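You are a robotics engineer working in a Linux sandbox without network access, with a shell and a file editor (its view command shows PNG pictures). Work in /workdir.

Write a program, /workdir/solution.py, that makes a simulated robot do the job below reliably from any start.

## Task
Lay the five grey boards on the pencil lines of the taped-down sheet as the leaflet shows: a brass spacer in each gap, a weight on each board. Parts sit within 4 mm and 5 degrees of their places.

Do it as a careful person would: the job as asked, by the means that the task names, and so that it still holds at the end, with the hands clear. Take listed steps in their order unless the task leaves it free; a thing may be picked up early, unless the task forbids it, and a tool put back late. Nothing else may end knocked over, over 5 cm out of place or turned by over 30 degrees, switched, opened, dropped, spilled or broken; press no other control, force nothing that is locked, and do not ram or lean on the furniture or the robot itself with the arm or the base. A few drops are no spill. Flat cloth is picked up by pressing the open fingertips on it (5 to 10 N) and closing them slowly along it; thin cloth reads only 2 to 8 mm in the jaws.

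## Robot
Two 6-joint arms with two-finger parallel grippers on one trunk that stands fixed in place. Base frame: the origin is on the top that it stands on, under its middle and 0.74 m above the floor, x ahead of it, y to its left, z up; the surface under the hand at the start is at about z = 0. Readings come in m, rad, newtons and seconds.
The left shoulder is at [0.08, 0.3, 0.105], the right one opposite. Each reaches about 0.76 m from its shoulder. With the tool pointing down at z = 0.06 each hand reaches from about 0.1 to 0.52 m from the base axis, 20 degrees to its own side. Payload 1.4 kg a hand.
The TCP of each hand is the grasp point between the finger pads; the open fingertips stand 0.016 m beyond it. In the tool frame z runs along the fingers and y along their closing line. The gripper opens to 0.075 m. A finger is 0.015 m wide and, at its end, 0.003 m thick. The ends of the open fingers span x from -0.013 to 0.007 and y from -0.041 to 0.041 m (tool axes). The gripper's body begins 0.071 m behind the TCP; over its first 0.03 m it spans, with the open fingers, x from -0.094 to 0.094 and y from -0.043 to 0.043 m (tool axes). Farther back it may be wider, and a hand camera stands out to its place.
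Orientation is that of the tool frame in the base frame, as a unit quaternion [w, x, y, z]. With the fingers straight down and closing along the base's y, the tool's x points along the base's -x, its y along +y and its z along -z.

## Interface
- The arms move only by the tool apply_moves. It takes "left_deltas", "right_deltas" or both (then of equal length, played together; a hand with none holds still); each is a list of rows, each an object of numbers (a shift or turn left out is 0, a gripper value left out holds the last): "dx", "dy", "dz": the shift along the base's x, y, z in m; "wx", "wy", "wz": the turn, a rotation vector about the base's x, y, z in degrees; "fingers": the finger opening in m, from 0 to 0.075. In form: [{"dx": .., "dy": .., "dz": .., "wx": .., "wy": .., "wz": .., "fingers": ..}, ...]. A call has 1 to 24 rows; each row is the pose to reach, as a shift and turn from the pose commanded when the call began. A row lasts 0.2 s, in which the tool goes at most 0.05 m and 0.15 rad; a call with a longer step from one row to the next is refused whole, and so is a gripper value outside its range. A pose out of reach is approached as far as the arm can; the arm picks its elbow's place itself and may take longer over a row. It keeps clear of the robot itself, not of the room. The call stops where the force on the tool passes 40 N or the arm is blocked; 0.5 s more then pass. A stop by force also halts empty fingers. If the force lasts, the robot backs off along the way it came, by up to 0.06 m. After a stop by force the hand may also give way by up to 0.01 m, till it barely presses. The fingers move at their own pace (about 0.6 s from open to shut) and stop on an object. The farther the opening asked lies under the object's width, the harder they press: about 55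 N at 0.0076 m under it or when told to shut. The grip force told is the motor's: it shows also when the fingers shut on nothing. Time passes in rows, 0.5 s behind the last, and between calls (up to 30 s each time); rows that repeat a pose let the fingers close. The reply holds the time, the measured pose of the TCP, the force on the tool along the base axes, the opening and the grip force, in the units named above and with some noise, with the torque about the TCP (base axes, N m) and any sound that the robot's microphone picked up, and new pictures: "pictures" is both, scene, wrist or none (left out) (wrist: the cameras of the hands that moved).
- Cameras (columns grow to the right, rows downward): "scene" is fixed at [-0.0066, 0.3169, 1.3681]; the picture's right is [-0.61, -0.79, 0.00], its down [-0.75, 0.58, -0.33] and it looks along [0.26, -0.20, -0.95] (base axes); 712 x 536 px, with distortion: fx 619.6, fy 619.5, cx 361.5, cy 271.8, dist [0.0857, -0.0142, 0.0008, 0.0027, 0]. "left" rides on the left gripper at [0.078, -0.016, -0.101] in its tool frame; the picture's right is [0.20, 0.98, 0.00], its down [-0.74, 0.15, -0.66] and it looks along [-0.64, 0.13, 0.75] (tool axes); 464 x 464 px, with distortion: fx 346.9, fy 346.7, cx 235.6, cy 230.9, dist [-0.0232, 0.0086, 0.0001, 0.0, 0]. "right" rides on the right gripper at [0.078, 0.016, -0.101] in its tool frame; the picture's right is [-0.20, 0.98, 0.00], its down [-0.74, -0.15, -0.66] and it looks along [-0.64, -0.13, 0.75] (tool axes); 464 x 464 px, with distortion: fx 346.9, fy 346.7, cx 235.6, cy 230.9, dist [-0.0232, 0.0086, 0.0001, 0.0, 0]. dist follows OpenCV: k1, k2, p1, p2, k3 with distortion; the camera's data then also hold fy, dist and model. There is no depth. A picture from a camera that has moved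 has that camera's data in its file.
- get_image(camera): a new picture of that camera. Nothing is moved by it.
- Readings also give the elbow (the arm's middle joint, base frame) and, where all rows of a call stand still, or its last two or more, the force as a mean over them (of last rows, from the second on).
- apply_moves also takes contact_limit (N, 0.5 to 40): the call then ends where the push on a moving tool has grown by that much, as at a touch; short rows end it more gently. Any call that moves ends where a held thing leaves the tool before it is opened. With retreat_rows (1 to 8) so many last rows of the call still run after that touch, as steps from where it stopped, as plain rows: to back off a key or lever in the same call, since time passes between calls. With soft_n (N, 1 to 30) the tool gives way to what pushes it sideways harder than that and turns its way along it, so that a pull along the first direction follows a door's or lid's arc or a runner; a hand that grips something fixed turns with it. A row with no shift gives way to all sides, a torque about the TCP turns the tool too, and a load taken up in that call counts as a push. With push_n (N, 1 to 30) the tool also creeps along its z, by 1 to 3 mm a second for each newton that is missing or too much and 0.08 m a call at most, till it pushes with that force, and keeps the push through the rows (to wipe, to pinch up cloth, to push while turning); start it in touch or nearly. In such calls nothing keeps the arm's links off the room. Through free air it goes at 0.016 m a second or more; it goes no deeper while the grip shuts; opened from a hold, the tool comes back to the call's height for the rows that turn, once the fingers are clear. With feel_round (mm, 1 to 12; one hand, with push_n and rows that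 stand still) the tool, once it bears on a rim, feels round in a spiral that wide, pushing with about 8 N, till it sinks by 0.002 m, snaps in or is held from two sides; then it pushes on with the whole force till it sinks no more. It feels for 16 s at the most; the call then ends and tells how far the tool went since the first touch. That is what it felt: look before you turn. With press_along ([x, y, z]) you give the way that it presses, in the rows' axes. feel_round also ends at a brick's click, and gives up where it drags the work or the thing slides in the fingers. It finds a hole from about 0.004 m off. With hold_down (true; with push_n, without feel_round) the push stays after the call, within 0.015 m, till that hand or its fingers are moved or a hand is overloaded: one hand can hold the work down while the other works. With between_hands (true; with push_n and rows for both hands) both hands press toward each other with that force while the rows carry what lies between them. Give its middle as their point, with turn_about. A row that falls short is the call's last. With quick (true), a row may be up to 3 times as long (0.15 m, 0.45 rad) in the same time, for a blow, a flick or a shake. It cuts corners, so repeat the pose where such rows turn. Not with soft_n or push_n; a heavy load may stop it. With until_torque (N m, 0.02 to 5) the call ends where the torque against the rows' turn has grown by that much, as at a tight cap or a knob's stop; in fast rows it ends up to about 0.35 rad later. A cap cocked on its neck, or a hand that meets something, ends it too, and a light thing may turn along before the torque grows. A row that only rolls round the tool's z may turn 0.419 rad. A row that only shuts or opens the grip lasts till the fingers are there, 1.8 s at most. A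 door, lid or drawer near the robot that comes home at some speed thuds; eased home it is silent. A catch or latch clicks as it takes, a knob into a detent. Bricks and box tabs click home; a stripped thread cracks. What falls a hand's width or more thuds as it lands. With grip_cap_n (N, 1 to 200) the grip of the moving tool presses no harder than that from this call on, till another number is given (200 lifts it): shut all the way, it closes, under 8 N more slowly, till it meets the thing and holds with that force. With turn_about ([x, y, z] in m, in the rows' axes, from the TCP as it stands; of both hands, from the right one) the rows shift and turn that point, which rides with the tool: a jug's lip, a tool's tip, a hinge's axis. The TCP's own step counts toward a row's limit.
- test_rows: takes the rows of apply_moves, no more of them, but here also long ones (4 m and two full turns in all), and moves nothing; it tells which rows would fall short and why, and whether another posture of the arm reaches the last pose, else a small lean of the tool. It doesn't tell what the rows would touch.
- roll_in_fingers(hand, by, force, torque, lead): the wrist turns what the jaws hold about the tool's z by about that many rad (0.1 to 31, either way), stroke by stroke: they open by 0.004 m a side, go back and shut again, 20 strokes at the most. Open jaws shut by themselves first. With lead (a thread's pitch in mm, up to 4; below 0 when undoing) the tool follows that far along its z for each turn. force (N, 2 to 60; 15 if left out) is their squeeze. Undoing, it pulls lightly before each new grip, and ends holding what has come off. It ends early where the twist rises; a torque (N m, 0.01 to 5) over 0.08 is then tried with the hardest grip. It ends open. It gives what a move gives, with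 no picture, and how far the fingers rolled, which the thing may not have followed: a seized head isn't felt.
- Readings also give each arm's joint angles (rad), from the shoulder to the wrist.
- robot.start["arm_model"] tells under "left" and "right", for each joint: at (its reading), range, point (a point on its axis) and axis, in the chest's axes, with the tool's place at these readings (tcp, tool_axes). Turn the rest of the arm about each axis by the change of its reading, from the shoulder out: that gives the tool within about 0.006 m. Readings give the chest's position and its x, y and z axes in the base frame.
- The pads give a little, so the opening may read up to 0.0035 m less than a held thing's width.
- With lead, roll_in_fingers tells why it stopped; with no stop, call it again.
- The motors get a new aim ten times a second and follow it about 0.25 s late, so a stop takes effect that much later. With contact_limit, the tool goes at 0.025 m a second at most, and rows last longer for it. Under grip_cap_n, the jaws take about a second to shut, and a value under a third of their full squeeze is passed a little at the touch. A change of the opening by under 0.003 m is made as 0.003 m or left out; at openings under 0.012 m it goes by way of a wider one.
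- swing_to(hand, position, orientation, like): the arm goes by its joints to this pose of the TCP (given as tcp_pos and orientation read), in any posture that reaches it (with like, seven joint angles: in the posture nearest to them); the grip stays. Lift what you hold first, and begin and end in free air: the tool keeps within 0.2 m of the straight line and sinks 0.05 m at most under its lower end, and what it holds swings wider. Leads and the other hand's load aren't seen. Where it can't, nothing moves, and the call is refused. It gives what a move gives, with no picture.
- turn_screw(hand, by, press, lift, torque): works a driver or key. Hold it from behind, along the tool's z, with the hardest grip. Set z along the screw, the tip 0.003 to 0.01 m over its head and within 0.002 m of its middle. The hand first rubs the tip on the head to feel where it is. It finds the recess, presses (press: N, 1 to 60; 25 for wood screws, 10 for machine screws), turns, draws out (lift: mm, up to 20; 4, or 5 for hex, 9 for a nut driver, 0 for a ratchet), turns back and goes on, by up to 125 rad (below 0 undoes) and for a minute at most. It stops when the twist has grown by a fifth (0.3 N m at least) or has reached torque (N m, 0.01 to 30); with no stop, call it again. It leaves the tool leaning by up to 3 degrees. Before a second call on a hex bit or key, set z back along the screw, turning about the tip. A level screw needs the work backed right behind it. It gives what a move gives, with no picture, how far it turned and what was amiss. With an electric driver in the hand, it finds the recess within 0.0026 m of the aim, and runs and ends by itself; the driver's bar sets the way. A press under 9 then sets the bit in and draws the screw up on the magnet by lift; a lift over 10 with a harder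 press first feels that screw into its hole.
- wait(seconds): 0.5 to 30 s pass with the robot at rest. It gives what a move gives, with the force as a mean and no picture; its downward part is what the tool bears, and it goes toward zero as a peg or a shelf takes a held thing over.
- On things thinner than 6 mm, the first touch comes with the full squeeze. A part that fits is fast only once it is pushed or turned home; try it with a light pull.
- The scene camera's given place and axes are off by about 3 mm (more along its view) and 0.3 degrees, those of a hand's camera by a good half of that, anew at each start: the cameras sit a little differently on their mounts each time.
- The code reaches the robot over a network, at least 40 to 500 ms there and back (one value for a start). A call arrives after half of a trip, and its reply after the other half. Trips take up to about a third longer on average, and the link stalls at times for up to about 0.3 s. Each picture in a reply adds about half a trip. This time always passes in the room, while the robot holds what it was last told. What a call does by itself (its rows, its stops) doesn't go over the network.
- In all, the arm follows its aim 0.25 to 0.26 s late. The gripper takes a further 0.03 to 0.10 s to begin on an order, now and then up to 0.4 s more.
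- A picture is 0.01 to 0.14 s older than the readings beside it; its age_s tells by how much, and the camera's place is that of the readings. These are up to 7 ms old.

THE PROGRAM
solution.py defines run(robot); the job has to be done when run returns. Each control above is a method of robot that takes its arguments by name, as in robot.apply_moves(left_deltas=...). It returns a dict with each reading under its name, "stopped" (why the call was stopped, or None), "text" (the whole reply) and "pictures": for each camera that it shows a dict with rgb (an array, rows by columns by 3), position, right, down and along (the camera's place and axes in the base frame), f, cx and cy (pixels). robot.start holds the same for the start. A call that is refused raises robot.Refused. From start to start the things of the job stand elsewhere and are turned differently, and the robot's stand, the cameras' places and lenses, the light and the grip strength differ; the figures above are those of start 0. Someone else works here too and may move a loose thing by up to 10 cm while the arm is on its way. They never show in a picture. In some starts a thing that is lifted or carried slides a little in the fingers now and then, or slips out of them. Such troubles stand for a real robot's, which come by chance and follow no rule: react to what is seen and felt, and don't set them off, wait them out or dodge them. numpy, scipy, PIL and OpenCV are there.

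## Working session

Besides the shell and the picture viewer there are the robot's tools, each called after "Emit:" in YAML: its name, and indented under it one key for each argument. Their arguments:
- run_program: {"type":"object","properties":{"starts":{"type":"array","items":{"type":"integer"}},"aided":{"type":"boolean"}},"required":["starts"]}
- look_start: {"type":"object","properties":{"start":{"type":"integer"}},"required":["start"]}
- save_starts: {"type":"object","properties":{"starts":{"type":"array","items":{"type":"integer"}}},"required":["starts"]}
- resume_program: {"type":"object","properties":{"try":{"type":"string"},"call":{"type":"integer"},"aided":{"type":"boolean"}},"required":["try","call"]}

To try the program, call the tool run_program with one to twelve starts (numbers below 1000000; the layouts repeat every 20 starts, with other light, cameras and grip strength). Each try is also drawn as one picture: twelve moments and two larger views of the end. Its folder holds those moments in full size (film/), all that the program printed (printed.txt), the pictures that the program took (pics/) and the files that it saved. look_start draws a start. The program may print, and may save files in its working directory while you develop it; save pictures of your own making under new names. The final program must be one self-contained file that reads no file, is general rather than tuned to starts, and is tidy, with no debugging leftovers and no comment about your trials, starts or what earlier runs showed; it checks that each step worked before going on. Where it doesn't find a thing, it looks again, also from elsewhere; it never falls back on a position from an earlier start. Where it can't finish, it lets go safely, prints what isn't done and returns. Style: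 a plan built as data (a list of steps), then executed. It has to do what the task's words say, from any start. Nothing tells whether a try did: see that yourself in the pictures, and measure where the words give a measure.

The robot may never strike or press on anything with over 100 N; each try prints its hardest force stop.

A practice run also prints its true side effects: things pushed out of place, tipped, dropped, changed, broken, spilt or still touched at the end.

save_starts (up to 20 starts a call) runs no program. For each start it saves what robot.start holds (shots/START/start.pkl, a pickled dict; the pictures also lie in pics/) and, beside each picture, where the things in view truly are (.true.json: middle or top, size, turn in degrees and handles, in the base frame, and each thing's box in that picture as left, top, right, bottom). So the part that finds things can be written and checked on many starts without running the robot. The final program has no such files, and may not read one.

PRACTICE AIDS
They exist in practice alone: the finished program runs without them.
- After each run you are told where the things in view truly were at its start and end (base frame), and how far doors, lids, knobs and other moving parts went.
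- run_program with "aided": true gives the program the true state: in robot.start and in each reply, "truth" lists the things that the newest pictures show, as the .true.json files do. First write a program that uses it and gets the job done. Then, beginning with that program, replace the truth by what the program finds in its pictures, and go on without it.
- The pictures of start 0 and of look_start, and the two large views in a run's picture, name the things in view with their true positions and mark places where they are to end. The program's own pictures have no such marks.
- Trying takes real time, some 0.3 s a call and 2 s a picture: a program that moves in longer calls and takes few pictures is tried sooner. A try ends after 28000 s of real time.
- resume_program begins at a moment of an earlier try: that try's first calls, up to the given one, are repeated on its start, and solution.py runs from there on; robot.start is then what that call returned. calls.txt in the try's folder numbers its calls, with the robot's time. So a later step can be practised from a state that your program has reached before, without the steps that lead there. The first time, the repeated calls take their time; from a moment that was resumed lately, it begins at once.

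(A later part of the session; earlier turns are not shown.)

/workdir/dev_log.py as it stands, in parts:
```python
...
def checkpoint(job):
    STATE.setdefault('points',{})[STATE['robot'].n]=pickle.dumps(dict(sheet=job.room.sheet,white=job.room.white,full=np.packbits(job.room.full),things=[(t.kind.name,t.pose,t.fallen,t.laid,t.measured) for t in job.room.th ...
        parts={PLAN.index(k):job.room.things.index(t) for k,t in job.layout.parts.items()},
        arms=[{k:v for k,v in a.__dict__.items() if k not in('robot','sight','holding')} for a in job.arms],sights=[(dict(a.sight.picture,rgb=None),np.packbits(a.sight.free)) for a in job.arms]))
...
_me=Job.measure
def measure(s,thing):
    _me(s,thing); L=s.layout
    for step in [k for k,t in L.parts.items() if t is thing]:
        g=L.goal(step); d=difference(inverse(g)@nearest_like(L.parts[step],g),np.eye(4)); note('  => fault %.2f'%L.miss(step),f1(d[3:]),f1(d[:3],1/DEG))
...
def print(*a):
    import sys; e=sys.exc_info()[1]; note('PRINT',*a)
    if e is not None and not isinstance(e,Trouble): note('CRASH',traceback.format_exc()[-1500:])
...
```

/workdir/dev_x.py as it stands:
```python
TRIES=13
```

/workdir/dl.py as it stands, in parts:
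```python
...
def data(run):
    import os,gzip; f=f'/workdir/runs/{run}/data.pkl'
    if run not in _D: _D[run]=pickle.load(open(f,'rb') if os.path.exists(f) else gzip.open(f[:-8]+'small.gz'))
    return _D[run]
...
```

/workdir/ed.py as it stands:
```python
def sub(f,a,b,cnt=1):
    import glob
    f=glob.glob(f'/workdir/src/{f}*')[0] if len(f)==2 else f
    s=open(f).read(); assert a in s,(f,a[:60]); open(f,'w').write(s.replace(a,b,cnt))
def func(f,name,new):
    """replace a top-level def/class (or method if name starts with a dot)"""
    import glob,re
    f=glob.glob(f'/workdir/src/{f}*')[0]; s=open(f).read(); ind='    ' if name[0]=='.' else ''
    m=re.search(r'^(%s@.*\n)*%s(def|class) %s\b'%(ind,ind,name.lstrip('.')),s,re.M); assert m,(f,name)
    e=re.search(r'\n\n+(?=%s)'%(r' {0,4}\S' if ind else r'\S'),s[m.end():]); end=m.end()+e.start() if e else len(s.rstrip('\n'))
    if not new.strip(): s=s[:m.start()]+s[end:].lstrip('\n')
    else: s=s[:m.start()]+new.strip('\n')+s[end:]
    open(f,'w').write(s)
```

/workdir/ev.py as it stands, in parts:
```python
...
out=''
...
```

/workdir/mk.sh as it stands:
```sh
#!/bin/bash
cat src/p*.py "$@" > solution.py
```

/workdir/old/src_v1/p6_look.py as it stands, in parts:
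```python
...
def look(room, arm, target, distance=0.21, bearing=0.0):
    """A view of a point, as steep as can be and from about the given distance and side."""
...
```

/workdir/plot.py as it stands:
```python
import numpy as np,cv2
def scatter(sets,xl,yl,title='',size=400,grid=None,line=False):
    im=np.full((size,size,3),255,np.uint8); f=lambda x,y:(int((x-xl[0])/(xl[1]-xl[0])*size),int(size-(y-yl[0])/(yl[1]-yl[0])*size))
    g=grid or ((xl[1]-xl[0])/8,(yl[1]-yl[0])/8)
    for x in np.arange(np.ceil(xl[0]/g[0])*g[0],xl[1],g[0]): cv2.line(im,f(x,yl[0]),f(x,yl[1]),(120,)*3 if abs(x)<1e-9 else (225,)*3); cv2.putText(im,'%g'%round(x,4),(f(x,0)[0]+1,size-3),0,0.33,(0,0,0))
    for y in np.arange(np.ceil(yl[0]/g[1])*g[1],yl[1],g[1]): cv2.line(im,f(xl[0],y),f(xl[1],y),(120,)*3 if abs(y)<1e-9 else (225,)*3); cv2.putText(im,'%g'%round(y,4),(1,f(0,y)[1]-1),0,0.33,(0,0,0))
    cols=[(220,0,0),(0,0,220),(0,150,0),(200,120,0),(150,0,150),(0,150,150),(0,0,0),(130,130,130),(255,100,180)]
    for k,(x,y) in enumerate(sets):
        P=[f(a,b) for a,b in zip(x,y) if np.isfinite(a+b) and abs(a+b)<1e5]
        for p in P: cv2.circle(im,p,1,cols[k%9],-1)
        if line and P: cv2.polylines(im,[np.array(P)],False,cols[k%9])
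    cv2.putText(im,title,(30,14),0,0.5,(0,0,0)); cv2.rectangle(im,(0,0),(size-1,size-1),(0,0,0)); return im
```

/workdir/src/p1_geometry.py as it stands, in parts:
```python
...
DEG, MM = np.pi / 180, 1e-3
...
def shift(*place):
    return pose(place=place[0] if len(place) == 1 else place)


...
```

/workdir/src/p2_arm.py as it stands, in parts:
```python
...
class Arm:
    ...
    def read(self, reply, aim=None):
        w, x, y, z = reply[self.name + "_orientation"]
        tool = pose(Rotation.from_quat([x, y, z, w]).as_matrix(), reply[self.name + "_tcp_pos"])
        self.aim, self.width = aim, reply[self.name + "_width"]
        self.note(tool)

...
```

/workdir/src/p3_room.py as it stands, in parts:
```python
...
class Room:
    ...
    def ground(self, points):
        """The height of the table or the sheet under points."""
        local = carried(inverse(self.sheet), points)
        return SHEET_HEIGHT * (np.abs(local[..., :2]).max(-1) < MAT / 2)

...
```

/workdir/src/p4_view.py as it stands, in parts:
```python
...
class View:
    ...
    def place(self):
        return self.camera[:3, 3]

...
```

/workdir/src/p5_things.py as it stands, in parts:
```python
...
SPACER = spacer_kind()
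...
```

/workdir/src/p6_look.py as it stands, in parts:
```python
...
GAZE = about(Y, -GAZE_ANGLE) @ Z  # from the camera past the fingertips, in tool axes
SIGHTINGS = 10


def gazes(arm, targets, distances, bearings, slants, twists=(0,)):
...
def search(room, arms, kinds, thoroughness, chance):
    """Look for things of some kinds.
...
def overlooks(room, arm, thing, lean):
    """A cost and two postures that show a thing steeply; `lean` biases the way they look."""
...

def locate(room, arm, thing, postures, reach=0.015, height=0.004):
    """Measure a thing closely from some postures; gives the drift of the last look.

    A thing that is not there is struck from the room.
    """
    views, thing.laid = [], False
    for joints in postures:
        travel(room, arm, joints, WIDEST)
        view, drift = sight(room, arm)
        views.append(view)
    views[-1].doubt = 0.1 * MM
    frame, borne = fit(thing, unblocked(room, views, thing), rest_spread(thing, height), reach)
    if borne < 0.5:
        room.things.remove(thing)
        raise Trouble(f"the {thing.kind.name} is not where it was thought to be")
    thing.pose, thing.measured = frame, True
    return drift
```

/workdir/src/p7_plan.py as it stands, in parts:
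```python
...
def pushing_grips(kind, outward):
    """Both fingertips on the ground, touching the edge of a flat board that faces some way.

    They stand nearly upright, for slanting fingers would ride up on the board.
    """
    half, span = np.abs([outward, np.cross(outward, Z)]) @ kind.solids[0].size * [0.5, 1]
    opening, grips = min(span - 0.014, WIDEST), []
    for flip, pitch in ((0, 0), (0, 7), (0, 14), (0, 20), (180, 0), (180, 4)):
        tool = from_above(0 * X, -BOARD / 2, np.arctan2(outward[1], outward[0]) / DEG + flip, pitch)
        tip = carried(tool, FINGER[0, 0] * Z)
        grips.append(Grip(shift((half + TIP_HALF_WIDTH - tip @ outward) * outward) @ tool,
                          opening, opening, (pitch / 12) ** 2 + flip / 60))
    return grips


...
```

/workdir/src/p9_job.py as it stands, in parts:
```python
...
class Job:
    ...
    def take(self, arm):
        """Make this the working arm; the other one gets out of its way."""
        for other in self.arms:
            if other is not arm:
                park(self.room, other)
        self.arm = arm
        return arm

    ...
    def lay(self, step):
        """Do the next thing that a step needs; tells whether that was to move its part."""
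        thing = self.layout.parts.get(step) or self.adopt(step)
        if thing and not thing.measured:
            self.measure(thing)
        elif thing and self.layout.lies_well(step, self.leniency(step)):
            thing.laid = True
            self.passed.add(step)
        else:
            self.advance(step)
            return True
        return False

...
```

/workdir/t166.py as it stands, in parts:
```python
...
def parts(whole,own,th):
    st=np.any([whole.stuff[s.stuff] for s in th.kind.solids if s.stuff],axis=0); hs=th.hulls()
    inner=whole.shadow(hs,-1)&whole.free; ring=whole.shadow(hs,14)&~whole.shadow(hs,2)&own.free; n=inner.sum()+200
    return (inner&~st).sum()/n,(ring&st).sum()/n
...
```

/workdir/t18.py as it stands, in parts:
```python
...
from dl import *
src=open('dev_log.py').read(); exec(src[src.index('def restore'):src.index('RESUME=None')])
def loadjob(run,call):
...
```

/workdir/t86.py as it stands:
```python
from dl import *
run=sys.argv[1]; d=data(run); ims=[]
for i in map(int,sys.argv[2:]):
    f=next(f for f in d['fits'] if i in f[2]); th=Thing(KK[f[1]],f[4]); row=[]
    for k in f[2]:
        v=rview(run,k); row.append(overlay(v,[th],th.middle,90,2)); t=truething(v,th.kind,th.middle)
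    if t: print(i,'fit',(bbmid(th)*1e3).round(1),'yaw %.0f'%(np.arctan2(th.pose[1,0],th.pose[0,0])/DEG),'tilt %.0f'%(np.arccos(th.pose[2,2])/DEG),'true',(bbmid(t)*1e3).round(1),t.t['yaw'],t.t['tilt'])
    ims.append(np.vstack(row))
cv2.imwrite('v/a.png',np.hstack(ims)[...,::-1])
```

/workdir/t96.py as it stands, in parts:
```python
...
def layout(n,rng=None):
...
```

```bash
cd /workdir && awk '$1>=655' runs/048_start270/events.txt | cut -c1-170; grep -n "short wall" runs/048_start270/events.txt | cut -c1-150; python - <<'EOF'
s=open('t86.py').read().replace("th.middle,90,2)","th.middle,*eval(__import__('os').environ.get('HZ','90,2')))")
open('t86.py','w').write(s)
EOF
cp v/a.png v/b.png; HZ=130,2 python t86.py 048_start270 204 206 208
```

```text
  656   1506   picked, width 0.0169
  659   1517   fit put small weight [197] 0.60 [-1.7 -0.8 -0.1] [0.7 -1.6 -0.2]
  659   1517   fit put small weight [197] 0.56 [3.0 -0.7 -0.4] [0.7 2.9 -0.2]
  659   1517   fit put small weight [197] 0.55 [-1.9 0.9 1.8] [-0.9 -2.7 0.5]
  659   1517   fit put small weight [197] 0.68 [1.0 -0.5 -0.1] [0.4 1.4 -0.1]
  659   1517   fit put small weight [197] 0.61 [5.4 -0.9 -2.0] [0.8 5.1 -0.1]
  659   1517   fit put small weight [197] 0.56 [0.2 -0.4 0.3] [0.4 -0.1 -0.1]
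  661   1521   fit put small weight [198] 0.71 [-2.0 -0.4 0.3] [0.3 -1.4 -0.1]
  665   1530   put
  669   1537   fit locate small weight [199, 200] 0.71 [-1.0 1.5 -0.1] [0.2 -0.3 -0.6]
  669   1537   => fault 0.46 [1.5 1.0 -0.1] [-0.3 -0.2 -0.6]
  669   1537 REVIEW
  675   1546 stock 204 fbo lwa lwa lwe ssp ssp ssp ssp swa swa swe swe swe swe
  675   1546 flagged 5 7 8 13 15
  679   1552   fit locate long wall [204, 205] 0.70 [-0.3 0.4 0.3] [0.4 -0.0 0.2]
  679   1552   => fault 0.70 [1.7 2.2 0.1] [0.3 -0.0 0.3]
  683   1562   fit locate short wall [206, 207] 0.67 [2.4 1.6 0.1] [-0.3 -0.2 0.3]
  683   1562   => fault 1.02 [-3.5 2.0 -3.0] [1.0 0.8 0.7]
  687   1568   fit locate short wall [208, 209] 0.82 [-0.4 0.2 0.0] [-0.7 -0.0 0.1]
  687   1568   => fault 0.70 [-1.0 2.0 -0.1] [0.2 0.8 0.2]
  691   1576   fit locate spacer [210, 211] 0.91 [-0.3 -0.2 -0.1] [0.0 3.0 -0.3]
  691   1576   => fault 0.46 [-0.6 -0.1 -0.3] [-2.1 -0.1 -0.0]
  695   1587   fit locate small weight [212, 213] 0.87 [0.1 0.5 -0.0] [-0.3 -0.0 1.3]
  695   1587   => fault 0.50 [1.3 -1.5 -0.3] [0.1 0.0 -2.7]
  696   1593 PRINT Not done: lay short wall (far).
  696   1593 END 214 views
55:  230    562 ADVANCE short wall (far)
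56:  230    562 MOVE short wall [325.7 254.5 21.6] left cost 118 tilt 10 w 0.05 final
57:  234    569   fit locate short wall [76, 77] 0.95 [0.8 0.3 -0.5] [0.1 -0.1 0.1]
59:  241    587   fit put short wall [78] 0.82 [0.2 0.1 0.1] [-0.0 -0.0 0.2]
60:  244    593   fit put short wall [79] 0.79 [-0.1 -0.0 0.3] [0.0 -0.2 -0.0]
62:  252    609   fit locate short wall [80, 81] 0.85 [2.2 -2.1 0.1] [0.5 0.2 0.8]
64:  252    609 ADVANCE short wall (far)
65:  258    625   fit locate short wall [82, 83] 0.72 [-0.5 0.5 -0.7] [-0.1 -0.9 -0.2]
67:  271    658   fit locate short wall [84, 85] 0.71 [0.2 -0.6 0.0] [-0.3 -0.0 0.1]
69:  271    658 ADVANCE short wall (far)
70:  271    658 MOVE short wall [480.3 15.7 13.2] right cost 65 tilt 30 w 0.05 final
71:  275    666   fit locate short wall [86, 87] 0.88 [-0.8 0.6 -1.0] [0.7 0.3 0.2]
73:  284    686   fit put short wall [88] 0.46 [0.5 -1.4 0.2] [1.5 -0.1 -0.8]
74:  287    692   fit put short wall [89] 0.75 [0.3 -0.0 0.3] [-0.0 -0.5 -0.0]
76:  296    715   fit locate short wall [90, 91] 0.83 [-1.7 0.5 -0.0] [-0.2 0.1 0.3]
78:  296    715 ADVANCE short wall (far)
79:  296    715 MOVE short wall [476.3 16.5 13.2] right cost 62 tilt 30 w 0.05 final
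80:  300    723   fit locate short wall [92, 93] 0.66 [-0.5 -0.1 -2.8] [-1.0 -0.6 -0.2]
82:  300    723 ADVANCE short wall (far)
83:  300    723 MOVE short wall [475.8 16.4 13.2] right cost 62 tilt 30 w 0.05 final
84:  304    729   fit locate short wall [94, 95] 0.66 [0.2 1.0 -4.0] [0.2 -0.1 0.1]
86:  304    729 ADVANCE short wall (far)
87:  304    729 MOVE short wall [476.0 17.4 13.2] right cost 64 tilt 30 w 0.05 final
88:  308    734   fit locate short wall [96, 97] 0.66 [-0.3 -0.8 -3.3] [-0.7 -0.5 -0.0]
90:  308    734 ADVANCE short wall (far)
91:  308    734 MOVE short wall [475.7 16.6 13.2] right cost 63 tilt 30 w 0.05 final
92:  312    739   fit locate short wall [98, 99] 0.70 [0.0 0.0 -3.3] [-0.6 -0.6 -0.0]
94:  312    739 ADVANCE short wall (far)
95:  312    739 MOVE short wall [475.7 16.6 13.2] right cost 66 tilt 30 w 0.05 final
96:  316    744   fit locate short wall [100, 101] 0.69 [0.0 -0.0 -3.2] [-0.6 -0.6 -0.0]
98:  316    744 ADVANCE short wall (near)
99:  316    744 MOVE short wall [329.7 343.0 21.7] left cost 110 tilt 10 w 0.05 final
100:  321    756   fit locate short wall [102, 103] 0.95 [0.6 -0.5 -0.5] [-0.2 -0.0 -0.2]
102:  328    773   fit put short wall [104] 0.63 [0.2 0.0 0.3] [-0.2 -0.2 0.0]
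103:  328    773   fit put short wall [104] 0.63 [-2.1 0.0 0.5] [-0.1 -6.2 0.0]
104:  328    773   fit put short wall [104] 0.59 [-1.9 0.3 -0.3] [0.0 -5.1 0.1]
105:  328    773   fit put short wall [104] 0.64 [-1.7 0.0 -0.6] [-0.2 -4.4 0.0]
106:  328    773   fit put short wall [104] 0.57 [-1.0 -0.4 -1.1] [-0.3 -2.3 -0.2]
107:  330    777   fit put short wall [105] 0.80 [-0.0 0.0 0.1] [0.1 -0.0 0.0]
109:  338    792   fit locate short wall [106, 107] 0.92 [-0.1 -1.1 -0.0] [-0.1 2.2 0.1]
111:  338    792 ADVANCE short wall (near)
112:  342    800   fit locate short wall [108, 109] 0.77 [-0.4 0.7 0.5] [-0.3 0.6 -0.1]
114:  353    820   fit locate short wall [110, 111] 0.91 [0.1 -0.8 -0.0] [-0.3 2.3 -0.1]
190:  566   1313   fit locate short wall [171, 172] 0.54 [-0.0 1.3 0.1] [1.6 -0.1 0.2]
192:  570   1320   fit locate short wall [173, 174] 0.78 [-1.9 -0.4 -0.1] [0.2 -2.0 0.2]
242:  683   1562   fit locate short wall [206, 207] 0.67 [2.4 1.6 0.1] [-0.3 -0.2 0.3]
244:  687   1568   fit locate short wall [208, 209] 0.82 [-0.4 0.2 0.0] [-0.7 -0.0 0.1]
250:  696   1593 PRINT Not done: lay short wall (far).
204 fit [378.3 -72.2  13.3] yaw -180 tilt 0 true [379. -72.  13.] -90.0 0
206 fit [478.   19.5  10.2] yaw -89 tilt 1 true [476.  16.  13.] -180.0 0
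208 fit [281.4  15.   13.1] yaw 90 tilt 1 true [282.  15.  13.] -180.0 0
```

```bash
cd /workdir && HZ=170,1.3 python t86.py 048_start270 84 92 100 206; python -c "
from dl import *
d=data('048_start270'); print(d['left']['white'],d['right']['white'],[(i,d['views'][i]['name']) for i in (84,92,100,206)])"
```

```text
84 fit [480.3  15.7  13.2] yaw -90 tilt 0 true [480.  16.  13.] -180.0 0
92 fit [475.8  16.4  10.3] yaw -90 tilt 1 true [476.  16.  13.] -180.0 0
100 fit [475.7  16.6  10. ] yaw -90 tilt 1 true [476.  16.  13.] -180.0 0
206 fit [478.   19.5  10.2] yaw -89 tilt 1 true [476.  16.  13.] -180.0 0
[195.27 213.15 226.  ] [201.8  200.52 204.  ] [(84, 'right'), (92, 'right'), (100, 'right'), (206, 'right')]
```

View /workdir/v/a.png

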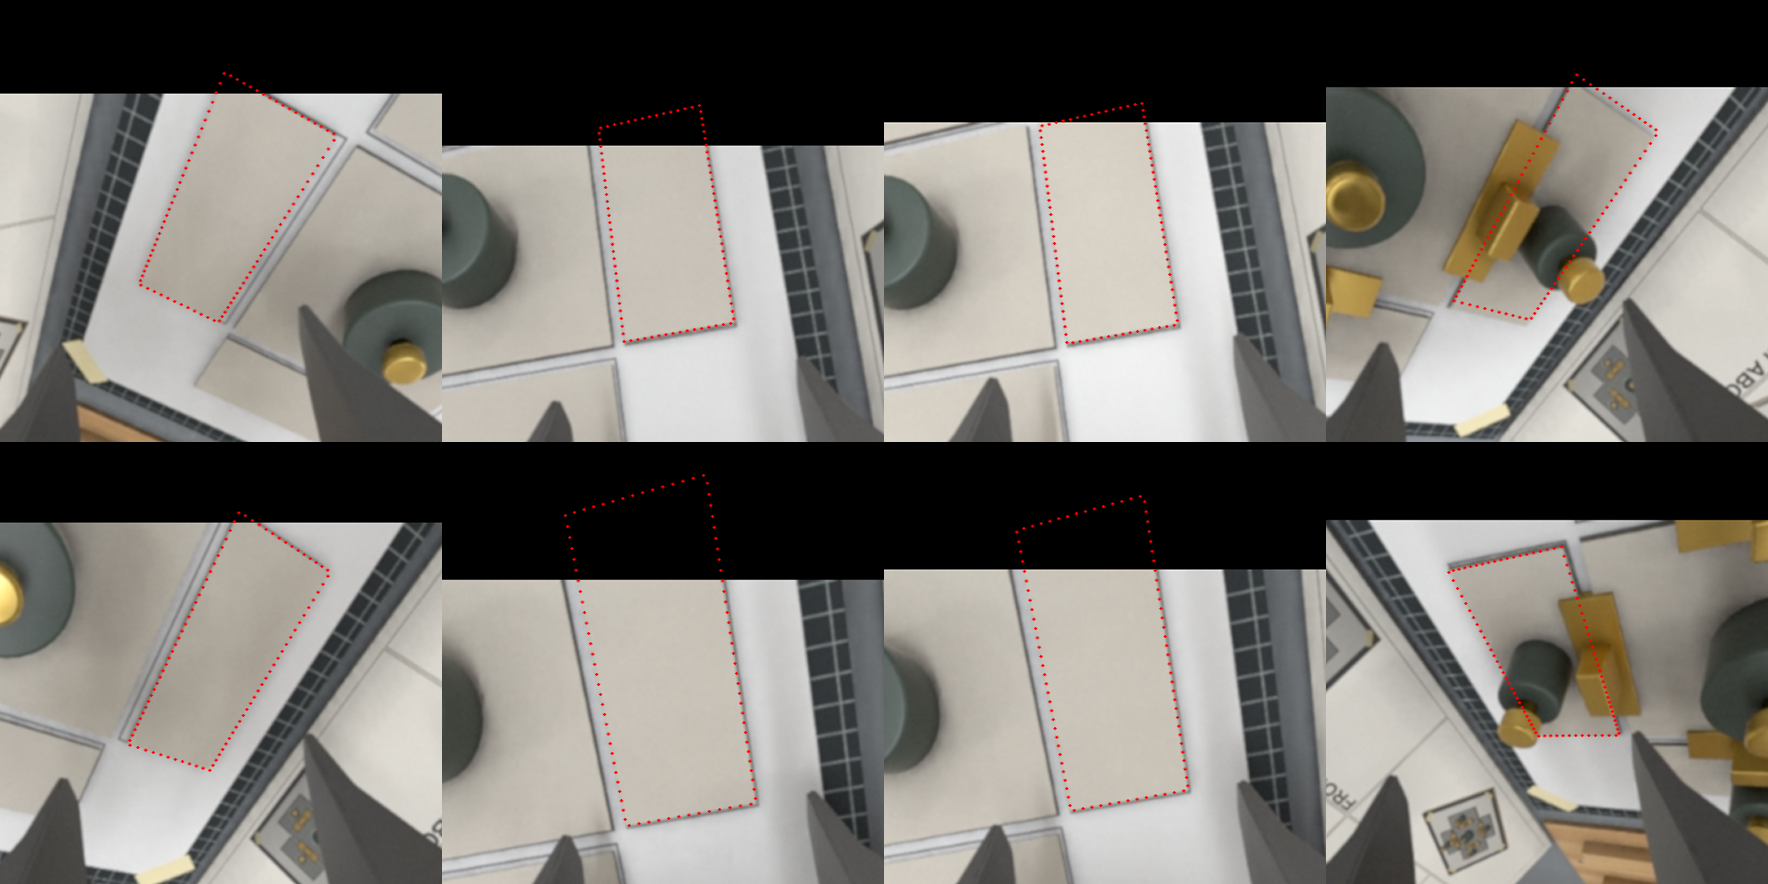

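```bash
cd /workdir && python - <<'EOF'
from ed import *
sub('p6','''def locate(room, arm, thing, postures, reach=0.015, height=0.004):
    """Measure a thing closely from some postures; gives the drift of the last look.

    A thing that is not there is struck from the room.
    """
    views, thing.laid = [], False
''','''def locate(room, arm, thing, postures, reach=0.015, height=0.004):
    """Measure a thing closely from some postures; gives the drift of the last look.

    It is sought up to `reach` aside and `height` up or down. If not there, it is struck out.
    """
    views, thing.laid = [], False
    if thing.flat and room.ground(thing.middle):
        height = KNOWN_HEIGHT
''')
sub('p6','''SIGHTINGS = 10
''','''SIGHTINGS = 10
KNOWN_HEIGHT = 0.3 * MM  # the doubt about the height of what rests flat on the sheet
''')
func('p9','.measure','''    def measure(self, step):
        """Measure a step's part closely, with the arm that has the better view."""
        self.focus = thing = self.layout.parts[step]
        if thing.kind is not SPACER:
            thing.pose = shift((self.layout.place(step) - thing.pose)[2, 3] * Z) @ thing.pose
        lean = self.chance.normal(0, 0.3 * min(self.failures[thing.kind], 2), 3) * [1, 1, 0]
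        options = {arm: overlooks(self.room, arm, thing, lean) for arm in self.arms}
        arm = min(self.arms, key=lambda arm: options[arm][0] + 3 * (arm is not self.arm))
        reach = 0.008 if len(self.layout.parts) > 1 else 0.03
        self.failures[thing.kind] += 1
        locate(self.room, self.take(arm), thing, options[arm][1], reach,
               0.002 if thing.kind is SPACER else KNOWN_HEIGHT)
        self.failures[thing.kind] = 0
''')
sub('p9','            self.measure(thing)\n','            self.measure(step)\n')
s=open('dev_log.py').read()
s=s.replace("def measure(s,thing):\n    _me(s,thing); L=s.layout\n    for step in [k for k,t in L.parts.items() if t is thing]:","def measure(s,step):\n    _me(s,step); L=s.layout\n    if 1:")
open('dev_log.py','w').write(s)
EOF
grep -n "def measure(s" -A3 dev_log.py | cut -c1-80; python ev.py 048_start268 | sed -n 2,9p | cut -c1-420; python ev.py 048_start256 | sed -n 2,8p | cut -c1-220;  HZ=70,2.5 python t86.py 048_start256 61; cp v/a.png v/c.png; HZ=70,2.5 python t86.py 048_start268 120; python -c "
import cv2,numpy as np
cv2.imwrite('v/a.png',np.hstack([cv2.imread('v/c.png'),cv2.imread('v/a.png')]))"
```

```text
72:def measure(s,step):
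73-    _me(s,step); L=s.layout
74-    if 1:
75-        g=L.goal(step); d=difference(inverse(g)@nearest_like(L.parts[step],g)
109 flboM: Rc22t7w2 l49(.75,1mm,0°) w1.9 <119 STOP stopped in row 9 (right hand): the held thing left the tool; the commanded pose is now the measured one s> !the right arm stopped short (stopped in row 9 (right hand): the held t stock14
129 flboM: Rc24t30w2 l55(.79,1mm,1°) w1.9 put l57(.86,13mm,3°) => 3.15 [5.7 11.2 0.2] [-0.3 0.2 3.0]
155 flboM: l59(.92,0mm,0°) pushL[010]t4 l61(.83,9mm,3°) => 2.79 [5.4 9.8 0.3] [-0.3 0.5 3.2]
174 flboM: l63(.91,0mm,0°) pushL[010]t4 l65(.83,6mm,2°) => 1.96 [5.6 5.5 0.2] [-0.1 0.4 1.9]
190 flboM: l67(.79,0mm,0°) pushL[100]t20 l69(.85,1mm,0°) => 1.62 [-0.6 6.5 0.3] [0.3 -0.4 0.0]
207 flboM: l71(.81,1mm,0°) pushL[010]t7 l73(.88,1mm,0°) => 0.23 [0.5 0.8 -0.0] [0.1 0.2 0.2]
223 laweM: Rc5t30w18 l75(.88,4mm,0°) w17.3 p77(.85,7mm,4°) p78(.84,0mm,1°) put l79(.86,1mm,1°) => 0.23 [-0.7 0.7 0.2] [-0.0 0.5 1.0]
247 lowaR: Lc116t20w50 l81(.93,1mm,0°) w49.6 p83(.61,0mm,1°) p83(.69,5mm,5°) p83(.61,1mm,4°) p83(.73,3mm,11°) p83(.73,1mm,6°) p83(.68,4mm,10°) p83(.66,3mm,7°) p83(.62,1mm,7°) p84(.43,0mm,0°) put l85(.84,1mm,0°) => 0.07 [-0.1 -0.9 -0.0] [0.4 -0.0 0.1]
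112 flboM: Rc11t10w2 l49(.78,1mm,0°) w1.8 put l51(.79,12mm,1°) => 2.92 [2.6 11.4 0.0] [-0.3 0.5 0.5]
137 flboM: l53(.84,1mm,0°) pushL[010]t0 l55(.88,1mm,1°) => 0.72 [2.7 -1.0 -0.0] [0.3 0.7 0.3]
154 flboM: l57(.85,0mm,0°) pushR[100]t20 l59(.90,0mm,0°) => 0.16 [0.2 -0.6 0.2] [-0.2 0.2 0.0]
172 laweM: Rc2t20w18 l61(.46,2mm,2°) !the large weight is not where it was thought to be stock14
189 laweM: Rc3t10w18 l67(.89,0mm,1°) w17.3 p69(.87,1mm,1°) p70(.87,0mm,0°) put l71(.81,1mm,1°) => 0.28 [0.6 0.9 0.1] [-0.3 0.0 0.6]
213 lowaR: Lc116t10w50 l73(.94,0mm,0°) w49.7 p75(.75,0mm,0°) p76(.83,0mm,0°) put l77(.82,0mm,0°) => 0.56 [0.2 0.2 0.2] [0.1 -0.1 -0.2]
237 lowaL: Lc88t0w50 l79(.94,0mm,0°) w49.7 p81(.81,1mm,0°) p82(.84,0mm,0°) put l83(.86,1mm,0°) => 0.17 [-0.5 -0.4 -0.1] [0.3 0.3 0.0]
```

View /workdir/v/a.png

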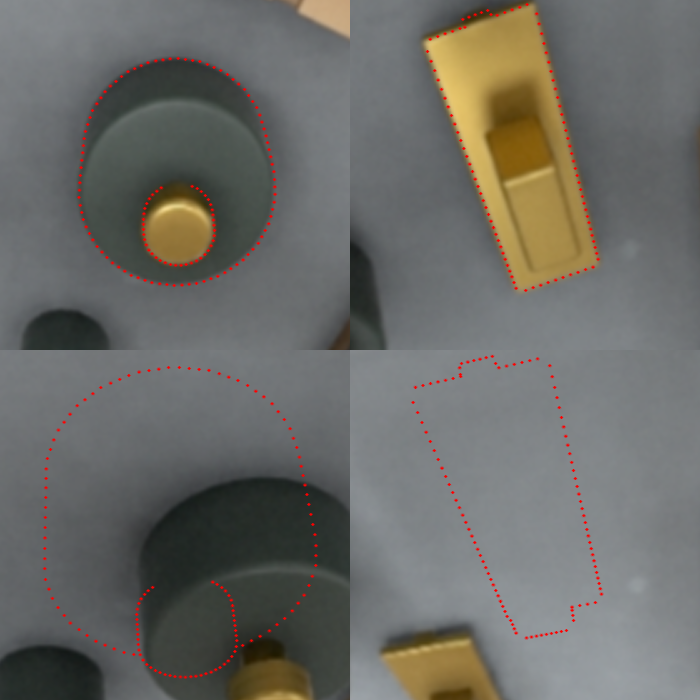

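```bash
cd /workdir && cat > t184.py <<'EOF'
# pushes: how often they fall short
import glob,re,numpy as np
from collections import defaultdict
S=defaultdict(list)
for f in sorted(glob.glob('runs/0[3-9]*/events.txt')):
    L=open(f).read().split('\n')
    for i,l in enumerate(L):
        if 'ADVANCE' in l: step=l.split('ADVANCE ')[1]
        m=re.search(r'pushed (\w+) (\[.*?\]) tilt (\d+)',l)
        if m and 'fit locate' in L[i+1]:
            d=np.array(re.findall(r'\[(.*?)\]',L[i+1])[1].split(),float); S[step,m[1],m[2].replace('-0.','0.').replace(' ','')].append((np.hypot(*d[:2]),f[14:17],m[3]))
for k,v in sorted(S.items()): print(k,len(v),'med %.1f'%np.median([x[0] for x in v]),['%s:%.0f/t%s'%(x[1],x[0],x[2]) for x in v if x[0]>2.5])
EOF
python t184.py
```

```text
('floor board (middle)', 'left', '[-1.0.0.]') 19 med 0.8 []
('floor board (middle)', 'left', '[0.-1.0.]') 19 med 1.2 []
('floor board (middle)', 'left', '[0.1.0.]') 71 med 1.4 ['229:7/t4', '235:7/t4', '258:5/t4', '251:3/t0', '213:3/t0', '240:4/t4', '245:3/t0', '268:9/t4', '268:6/t4']
('floor board (middle)', 'left', '[1.0.0.]') 21 med 1.2 ['212:3/t20', '240:3/t14']
('floor board (middle)', 'right', '[-1.0.0.]') 5 med 1.3 ['212:10/t4', '248:6/t4']
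('floor board (middle)', 'right', '[0.1.0.]') 8 med 0.5 []
('floor board (middle)', 'right', '[1.0.0.]') 3 med 1.3 []
('long wall (left)', 'left', '[-1.0.0.]') 2 med 1.4 []
('long wall (left)', 'left', '[0.1.0.]') 6 med 0.9 []
('long wall (left)', 'left', '[1.0.0.]') 2 med 2.3 ['215:4/t20']
('long wall (right)', 'left', '[-1.0.0.]') 3 med 3.3 ['213:3/t20', '213:3/t20']
('long wall (right)', 'left', '[0.1.0.]') 12 med 0.4 []
('long wall (right)', 'left', '[1.0.0.]') 4 med 0.6 []
('long wall (right)', 'right', '[0.1.0.]') 3 med 0.6 []
('long wall (right)', 'right', '[1.0.0.]') 2 med 0.4 []
('short wall (far)', 'left', '[-1.0.0.]') 5 med 0.8 []
('short wall (far)', 'left', '[0.1.0.]') 25 med 1.0 []
('short wall (far)', 'left', '[1.0.0.]') 9 med 1.2 []
('short wall (far)', 'right', '[1.0.0.]') 1 med 0.6 []
('short wall (near)', 'left', '[-1.0.0.]') 4 med 0.8 []
('short wall (near)', 'left', '[0.1.0.]') 5 med 0.9 []
('short wall (near)', 'left', '[1.0.0.]') 2 med 0.5 []
('short wall (near)', 'right', '[0.1.0.]') 7 med 0.8 []
```

```bash
cd /workdir && grep -h "pushed" runs/0[3-9]*/events.txt | grep -o "tilt [0-9]*" | sort | uniq -c; python - <<'EOF'
from ed import *
sub('p7','''    for flip, pitch in ((0, 0), (0, 7), (0, 14), (0, 20), (180, 0), (180, 4)):
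''','''    ways = [(0, 0, 0), (0, 7, 0.4), (0, 14, 1.5), (0, 20, 4), (180, 0, 3), (180, 4, 12)]
    for flip, pitch, cost in ways:
''')
sub('p7','opening, opening, (pitch / 12) ** 2 + flip / 60))','opening, opening, cost))')
EOF
./mk.sh dev_log.py dev_x.py; python -c "import solution"; awk 'length>100' src/*.py; cp -r src old/src_0104i
```

```text
     96 tilt 0
     22 tilt 14
     61 tilt 20
     38 tilt 4
     25 tilt 7
```

Emit:
run_program:
  starts: [271,272,273,274,275,278,279,286]
  aided: true

```text
start 271: the program ran to its end; ended at 1192 s after 544 calls; force stops 0; side effects: none; picture: runs/049_start271/film.png
truly, at the start (base frame, m): grey floor board middle [0.515, -0.1, 0.061], turned 0.0 degrees; long wall board middle [0.476, 0.593, 0.021], turned -91.0 degrees; long wall board middle [0.472, 0.5, 0.021], turned -92.0 degrees; short wall board middle [0.318, 0.585, 0.021], turned -83.0 degrees; short wall board middle [0.312, 0.491, 0.021], turned -90.0 degrees; brass spacer middle [0.337, -0.015, 0.021], turned 35.0 degrees; brass spacer middle [0.439, -0.114, 0.012], turned -178.0 degrees; brass spacer middle [0.401, -0.183, 0.012], turned -90.0 degrees; large iron weight middle [0.426, -0.01, 0.022], turned 66.0 degrees; small iron weight middle [0.433, 0.071, 0.022], turned -10.0 degrees; small iron weight middle [0.649, -0.028, 0.022], turned 133.0 degrees; small iron weight middle [0.537, 0.014, 0.022], turned -41.0 degrees; six-sided bottom board middle [0.33, -0.275, 0.059], turned -180.0 degrees; pressing pad middle [0.465, -0.275, 0.015], turned -90.0 degrees; small wall board middle [0.382, -0.415, 0.029], turned -90.0 degrees; small wall board middle [0.418, -0.415, 0.029], turned -90.0 degrees
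truly, at the end (base frame, m): grey floor board middle [0.374, 0.259, 0.013], turned -90.0 degrees; long wall board middle [0.375, 0.345, 0.013], turned -90.0 degrees; long wall board middle [0.375, 0.172, 0.013], turned -90.0 degrees; short wall board middle [0.277, 0.26, 0.013], turned -180.0 degrees; short wall board middle [0.472, 0.26, 0.013], turned 180.0 degrees; brass spacer middle [0.375, 0.317, 0.024], turned 90.0 degrees; brass spacer middle [0.444, 0.26, 0.024], turned -1.0 degrees; brass spacer middle [0.375, 0.2, 0.024], turned -90.0 degrees; brass spacer middle [0.305, 0.262, 0.024], turned 1.0 degrees; large iron weight middle [0.375, 0.26, 0.036], turned 66.0 degrees; small iron weight middle [0.475, 0.26, 0.036], turned -130.0 degrees; small iron weight middle [0.375, 0.348, 0.036], turned -8.0 degrees; small iron weight middle [0.274, 0.259, 0.036], turned 180.0 degrees; small iron weight middle [0.374, 0.171, 0.036], turned -44.0 degrees; small wall board middle [0.31, -0.415, 0.029], turned -90.0 degrees; small wall board middle [0.346, -0.415, 0.029], turned -90.0 degrees

start 272: the program ran to its end; ended at 1418 s after 562 calls; force stops 0; side effects: none; picture: runs/049_start272/film.png
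truly, at the start (base frame, m): grey floor board middle [0.515, -0.3, 0.061], turned 0.0 degrees; long wall board middle [0.471, 0.383, 0.021], turned -84.0 degrees; long wall board middle [0.472, 0.3, 0.021], turned -92.0 degrees; short wall board middle [0.322, 0.39, 0.021], turned -91.0 degrees; short wall board middle [0.33, 0.306, 0.021], turned -83.0 degrees; brass spacer middle [0.337, -0.143, 0.021], turned -22.0 degrees; brass spacer middle [0.315, -0.212, 0.019], turned -90.0 degrees; brass spacer middle [0.338, -0.286, 0.021], turned 37.0 degrees; brass spacer middle [0.186, -0.287, 0.012], turned 18.0 degrees; large iron weight middle [0.444, -0.193, 0.022], turned 10.0 degrees; small iron weight middle [0.447, -0.393, 0.022], turned 177.0 degrees; small iron weight middle [0.622, -0.289, 0.022], turned -141.0 degrees; small iron weight middle [0.426, -0.309, 0.022], turned -118.0 degrees; small iron weight middle [0.292, -0.372, 0.022], turned 30.0 degrees; six-sided bottom board middle [0.33, -0.475, 0.059], turned -180.0 degrees; pressing pad middle [0.465, -0.475, 0.015], turned -90.0 degrees
truly, at the end (base frame, m): grey floor board middle [0.375, 0.06, 0.013], turned -90.0 degrees; long wall board middle [0.374, 0.147, 0.013], turned -90.0 degrees; long wall board middle [0.374, -0.027, 0.013], turned -90.0 degrees; short wall board middle [0.276, 0.06, 0.013], turned 180.0 degrees; short wall board middle [0.472, 0.06, 0.013], turned -180.0 degrees; brass spacer middle [0.443, 0.06, 0.024], turned 0.0 degrees; brass spacer middle [0.376, 0.002, 0.024], turned -90.0 degrees; brass spacer middle [0.375, 0.118, 0.024], turned 90.0 degrees; brass spacer middle [0.305, 0.059, 0.024], turned 0.0 degrees; large iron weight middle [0.376, 0.059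, 0.036], turned 20.0 degrees; small iron weight middle [0.474, 0.06, 0.036], turned -114.0 degrees; small iron weight middle [0.274, 0.06, 0.036], turned -117.0 degrees; small iron weight middle [0.375, 0.148, 0.036], turned -44.0 degrees; small iron weight middle [0.376, -0.029, 0.036], turned 81.0 degrees; six-sided bottom board middle [0.33, -0.475, 0.059], turned -180.0 degrees; small wall board middle [0.31, -0.615, 0.029], turned -90.0 degrees

start 273: the program ran to its end; ended at 1217 s after 557 calls; force stops 0; side effects: none; picture: runs/049_start273/film.png
truly, at the start (base frame, m): grey floor board middle [0.515, -0.1, 0.061], turned 0.0 degrees; long wall board middle [0.478, 0.583, 0.021], turned -93.0 degrees; long wall board middle [0.467, 0.503, 0.021], turned -88.0 degrees; short wall board middle [0.33, 0.584, 0.021], turned -94.0 degrees; short wall board middle [0.321, 0.499, 0.021], turned -87.0 degrees; brass spacer middle [0.693, -0.102, 0.012], turned -66.0 degrees; brass spacer middle [0.106, -0.099, 0.012], turned -34.0 degrees; brass spacer middle [0.422, -0.098, 0.012], turned -61.0 degrees; brass spacer middle [0.317, -0.127, 0.021], turned -26.0 degrees; large iron weight middle [0.492, 0.04, 0.022], turned 157.0 degrees; small iron weight middle [0.395, 0.056, 0.022], turned 139.0 degrees; small iron weight middle [0.16, 0.153, 0.022], turned -180.0 degrees; small iron weight middle [0.643, -0.027, 0.022], turned 41.0 degrees; small iron weight middle [0.388, -0.173, 0.022], turned -172.0 degrees; six-sided bottom board middle [0.33, -0.275, 0.059], turned -180.0 degrees; pressing pad middle [0.465, -0.275, 0.015], turned -90.0 degrees
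truly, at the end (base frame, m): grey floor board middle [0.375, 0.259, 0.013], turned -90.0 degrees; long wall board middle [0.375, 0.346, 0.013], turned -90.0 degrees; long wall board middle [0.375, 0.172, 0.013], turned -90.0 degrees; short wall board middle [0.275, 0.26, 0.013], turned -180.0 degrees; short wall board middle [0.473, 0.261, 0.013], turned -180.0 degrees; brass spacer middle [0.304, 0.261, 0.024], turned 1.0 degrees; brass spacer middle [0.375, 0.317, 0.024], turned 90.0 degrees; brass spacer middle [0.375, 0.2, 0.024], turned -90.0 degrees; brass spacer middle [0.445, 0.26, 0.024], turned 0.0 degrees; large iron weight middle [0.377, 0.259, 0.036], turned 157.0 degrees; small iron weight middle [0.473, 0.26, 0.036], turned 152.0 degrees; small iron weight middle [0.375, 0.349, 0.036], turned -124.0 degrees; small iron weight middle [0.276, 0.26, 0.036], turned 78.0 degrees; small iron weight middle [0.377, 0.172, 0.036], turned -97.0 degrees; small wall board middle [0.31, -0.415, 0.029], turned -90.0 degrees; small wall board middle [0.346, -0.415, 0.029], turned -90.0 degrees

start 274: the program ran to its end; ended at 1140 s after 530 calls; force stops 0; side effects: none; picture: runs/049_start274/film.png
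truly, at the start (base frame, m): grey floor board middle [0.515, -0.2, 0.061], turned 0.0 degrees; long wall board middle [0.472, 0.49, 0.021], turned -88.0 degrees; long wall board middle [0.472, 0.4, 0.021], turned -92.0 degrees; short wall board middle [0.329, 0.485, 0.021], turned -90.0 degrees; short wall board middle [0.322, 0.4, 0.021], turned -87.0 degrees; brass spacer middle [0.313, -0.017, 0.02], turned 113.0 degrees; brass spacer middle [0.374, -0.093, 0.014], turned -163.0 degrees; brass spacer middle [0.624, -0.101, 0.012], turned -118.0 degrees; brass spacer middle [0.421, -0.235, 0.012], turned 109.0 degrees; large iron weight middle [0.214, -0.106, 0.022], turned -170.0 degrees; small iron weight middle [0.431, -0.043, 0.022], turned 153.0 degrees; small iron weight middle [0.427, -0.167, 0.022], turned 73.0 degrees; small iron weight middle [0.495, -0.057, 0.022], turned 57.0 degrees; small iron weight middle [0.561, -0.283, 0.022], turned 160.0 degrees; six-sided bottom board middle [0.33, -0.375, 0.059], turned -180.0 degrees; pressing pad middle [0.465, -0.375, 0.015], turned -90.0 degrees
truly, at the end (base frame, m): grey floor board middle [0.374, 0.159, 0.013], turned -90.0 degrees; long wall board middle [0.375, 0.247, 0.013], turned -90.0 degrees; long wall board middle [0.375, 0.073, 0.013], turned -90.0 degrees; short wall board middle [0.276, 0.161, 0.013], turned 180.0 degrees; short wall board middle [0.472, 0.16, 0.013], turned -180.0 degrees; brass spacer middle [0.444, 0.159, 0.024], turned -180.0 degrees; brass spacer middle [0.376, 0.218, 0.024], turned -90.0 degrees; brass spacer middle [0.304, 0.161, 0.024], turned 0.0 degrees; brass spacer middle [0.375, 0.101, 0.024], turned 90.0 degrees; large iron weight middle [0.376,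 0.16, 0.036], turned -166.0 degrees; small iron weight middle [0.473, 0.159, 0.036], turned 165.0 degrees; small iron weight middle [0.375, 0.071, 0.036], turned 78.0 degrees; small iron weight middle [0.375, 0.248, 0.036], turned 52.0 degrees; small iron weight middle [0.276, 0.159, 0.036], turned 169.0 degrees; small wall board middle [0.31, -0.515, 0.029], turned -90.0 degrees; six-sided bottom board middle [0.33, -0.375, 0.059], turned -180.0 degrees

start 275: the program ran to its end; ended at 1166 s after 540 calls; force stops 0; side effects: none; picture: runs/049_start275/film.png
truly, at the start (base frame, m): grey floor board middle [0.515, -0.3, 0.061], turned 0.0 degrees; long wall board middle [0.472, 0.392, 0.021], turned -93.0 degrees; long wall board middle [0.467, 0.299, 0.021], turned -87.0 degrees; short wall board middle [0.327, 0.388, 0.021], turned -87.0 degrees; short wall board middle [0.319, 0.308, 0.021], turned -82.0 degrees; brass spacer middle [0.442, -0.329, 0.012], turned 59.0 degrees; brass spacer middle [0.559, -0.432, 0.012], turned 7.0 degrees; brass spacer middle [0.247, -0.202, 0.017], turned 80.0 degrees; brass spacer middle [0.404, -0.155, 0.012], turned 63.0 degrees; large iron weight middle [0.14, -0.19, 0.022], turned -177.0 degrees; small iron weight middle [0.317, -0.12, 0.022], turned 30.0 degrees; small iron weight middle [0.409, -0.235, 0.022], turned -120.0 degrees; small iron weight middle [0.566, -0.183, 0.022], turned 123.0 degrees; small iron weight middle [0.495, -0.124, 0.022], turned 11.0 degrees; six-sided bottom board middle [0.33, -0.475, 0.059], turned -180.0 degrees; pressing pad middle [0.465, -0.475, 0.015], turned -90.0 degrees
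truly, at the end (base frame, m): grey floor board middle [0.374, 0.06, 0.013], turned -90.0 degrees; long wall board middle [0.373, 0.148, 0.013], turned -90.0 degrees; long wall board middle [0.376, -0.028, 0.013], turned -90.0 degrees; short wall board middle [0.277, 0.06, 0.013], turned -180.0 degrees; short wall board middle [0.472, 0.061, 0.013], turned -180.0 degrees; brass spacer middle [0.374, 0.119, 0.024], turned 90.0 degrees; brass spacer middle [0.306, 0.061, 0.024], turned 0.0 degrees; brass spacer middle [0.444, 0.059, 0.024], turned 179.0 degrees; brass spacer middle [0.376, 0.002, 0.024], turned 90.0 degrees; large iron weight middle [0.374, 0.059, 0.036], turned 106.0 degrees; small iron weight middle [0.474, 0.061, 0.036], turned 76.0 degrees; small iron weight middle [0.375, 0.15, 0.036], turned -97.0 degrees; small iron weight middle [0.374, -0.029, 0.036], turned 119.0 degrees; small iron weight middle [0.276, 0.061, 0.036], turned 12.0 degrees; six-sided bottom board middle [0.33, -0.475, 0.059], turned -180.0 degrees; small wall board middle [0.31, -0.615, 0.029], turned -90.0 degrees

start 278: the program ran to its end; ended at 1420 s after 660 calls; force stops 0; side effects: none; picture: runs/049_start278/film.png
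truly, at the start (base frame, m): grey floor board middle [0.465, -0.3, 0.061], turned 0.0 degrees; long wall board middle [0.419, 0.391, 0.021], turned -96.0 degrees; long wall board middle [0.422, 0.3, 0.021], turned -92.0 degrees; short wall board middle [0.275, 0.389, 0.021], turned -99.0 degrees; short wall board middle [0.278, 0.298, 0.021], turned -81.0 degrees; brass spacer middle [0.148, -0.227, 0.012], turned -147.0 degrees; brass spacer middle [0.193, -0.196, 0.009], turned -2.0 degrees; brass spacer middle [0.31, -0.286, 0.02], turned 95.0 degrees; brass spacer middle [0.489, -0.187, 0.012], turned -85.0 degrees; large iron weight middle [0.353, -0.347, 0.022], turned 107.0 degrees; small iron weight middle [0.38, -0.208, 0.022], turned 128.0 degrees; small iron weight middle [0.418, -0.35, 0.022], turned 174.0 degrees; small iron weight middle [0.617, -0.342, 0.022], turned -172.0 degrees; small iron weight middle [0.624, -0.212, 0.022], turned 162.0 degrees; pressing pad middle [0.415, -0.475, 0.015], turned -90.0 degrees; six-sided bottom board middle [0.28, -0.475, 0.059], turned -180.0 degrees
truly, at the end (base frame, m): grey floor board middle [0.324, 0.06, 0.013], turned -90.0 degrees; long wall board middle [0.325, 0.148, 0.013], turned -90.0 degrees; long wall board middle [0.325, -0.028, 0.013], turned -90.0 degrees; short wall board middle [0.226, 0.06, 0.013], turned 180.0 degrees; short wall board middle [0.421, 0.06, 0.013], turned -180.0 degrees; brass spacer middle [0.326, 0.002, 0.024], turned -90.0 degrees; brass spacer middle [0.256, 0.059, 0.024], turned 0.0 degrees; brass spacer middle [0.325, 0.118, 0.024], turned 90.0 degrees; brass spacer middle [0.392, 0.06, 0.024], turned 0.0 degrees; large iron weight middle [0.324, 0.061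, 0.036], turned 138.0 degrees; small iron weight middle [0.326, 0.149, 0.036], turned 128.0 degrees; small iron weight middle [0.422, 0.06, 0.036], turned 176.0 degrees; small iron weight middle [0.325, -0.029, 0.036], turned -163.0 degrees; small iron weight middle [0.224, 0.059, 0.036], turned 175.0 degrees; six-sided bottom board middle [0.28, -0.475, 0.059], turned -180.0 degrees; small wall board middle [0.26, -0.615, 0.029], turned -90.0 degrees

start 279: the program ran to its end; ended at 1164 s after 502 calls; force stops 0; side effects: none; picture: runs/049_start279/film.png
truly, at the start (base frame, m): grey floor board middle [0.515, -0.1, 0.061], turned 0.0 degrees; long wall board middle [0.472, 0.59, 0.021], turned -88.0 degrees; long wall board middle [0.465, 0.505, 0.021], turned -96.0 degrees; short wall board middle [0.322, 0.59, 0.021], turned -92.0 degrees; short wall board middle [0.32, 0.497, 0.021], turned -84.0 degrees; brass spacer middle [0.507, 0.033, 0.012], turned 45.0 degrees; brass spacer middle [0.172, -0.074, 0.012], turned -13.0 degrees; brass spacer middle [0.315, -0.058, 0.019], turned -90.0 degrees; brass spacer middle [0.395, -0.142, 0.012], turned -1.0 degrees; large iron weight middle [0.415, 0.02, 0.022], turned -139.0 degrees; small iron weight middle [0.446, -0.062, 0.022], turned -137.0 degrees; small iron weight middle [0.552, -0.179, 0.022], turned -128.0 degrees; small iron weight middle [0.386, -0.062, 0.022], turned 152.0 degrees; small iron weight middle [0.457, -0.166, 0.022], turned -32.0 degrees; six-sided bottom board middle [0.33, -0.275, 0.059], turned -180.0 degrees; pressing pad middle [0.465, -0.275, 0.015], turned -90.0 degrees
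truly, at the end (base frame, m): grey floor board middle [0.376, 0.26, 0.013], turned -90.0 degrees; long wall board middle [0.375, 0.347, 0.013], turned -90.0 degrees; long wall board middle [0.376, 0.173, 0.013], turned -90.0 degrees; short wall board middle [0.278, 0.26, 0.013], turned -180.0 degrees; short wall board middle [0.473, 0.26, 0.013], turned -180.0 degrees; brass spacer middle [0.375, 0.319, 0.024], turned 90.0 degrees; brass spacer middle [0.377, 0.202, 0.024], turned 90.0 degrees; brass spacer middle [0.444, 0.261, 0.024], turned 0.0 degrees; brass spacer middle [0.307, 0.26, 0.024], turned 0.0 degrees; large iron weight middle [0.376, 0.26, 0.036], turned -140.0 degrees; small iron weight middle [0.376, 0.348, 0.036], turned -131.0 degrees; small iron weight middle [0.276, 0.258, 0.036], turned -101.0 degrees; small iron weight middle [0.473, 0.26, 0.036], turned -169.0 degrees; small iron weight middle [0.376, 0.171, 0.036], turned 30.0 degrees; small wall board middle [0.31, -0.415, 0.029], turned -90.0 degrees; small wall board middle [0.346, -0.415, 0.029], turned -90.0 degrees

start 286: the program ran to its end; ended at 1409 s after 635 calls; force stops 0; side effects: none; picture: runs/049_start286/film.png
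truly, at the start (base frame, m): grey floor board middle [0.365, -0.2, 0.061], turned 0.0 degrees; long wall board middle [0.322, 0.49, 0.021], turned -88.0 degrees; long wall board middle [0.322, 0.4, 0.021], turned -92.0 degrees; short wall board middle [0.172, 0.49, 0.021], turned -91.0 degrees; short wall board middle [0.167, 0.406, 0.021], turned -83.0 degrees; brass spacer middle [0.258, -0.115, 0.012], turned 83.0 degrees; brass spacer middle [0.302, -0.195, 0.012], turned 178.0 degrees; brass spacer middle [-0.03, -0.193, 0.012], turned -155.0 degrees; brass spacer middle [0.417, -0.3, 0.012], turned 19.0 degrees; large iron weight middle [0.522, -0.161, 0.022], turned 145.0 degrees; small iron weight middle [0.485, -0.067, 0.022], turned -138.0 degrees; small iron weight middle [0.303, -0.271, 0.022], turned 32.0 degrees; small iron weight middle [0.276, -0.032, 0.022], turned 95.0 degrees; small iron weight middle [0.396, -0.101, 0.022], turned -77.0 degrees; leaflet middle [0.501, 0.193, 0.133], turned -90.0 degrees; pressing pad middle [0.315, -0.375, 0.015], turned -90.0 degrees
truly, at the end (base frame, m): grey floor board middle [0.225, 0.16, 0.013], turned -90.0 degrees; long wall board middle [0.224, 0.247, 0.013], turned -90.0 degrees; long wall board middle [0.224, 0.072, 0.013], turned -90.0 degrees; short wall board middle [0.129, 0.162, 0.013], turned 180.0 degrees; short wall board middle [0.321, 0.16, 0.013], turned -180.0 degrees; brass spacer middle [0.226, 0.218, 0.024], turned 90.0 degrees; brass spacer middle [0.293, 0.159, 0.024], turned -180.0 degrees; brass spacer middle [0.157, 0.161, 0.024], turned 0.0 degrees; brass spacer middle [0.226, 0.1, 0.024], turned 90.0 degrees; large iron weight middle [0.225, 0.161, 0.036], turned -168.0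 degrees; small iron weight middle [0.226, 0.249, 0.036], turned 37.0 degrees; small iron weight middle [0.324, 0.16, 0.036], turned 119.0 degrees; small iron weight middle [0.224, 0.071, 0.036], turned -76.0 degrees; small wall board middle [0.16, -0.515, 0.029], turned -90.0 degrees; six-sided bottom board middle [0.18, -0.375, 0.059], turned -180.0 degrees; small wall board middle [0.196, -0.515, 0.029], turned -90.0 degrees
```

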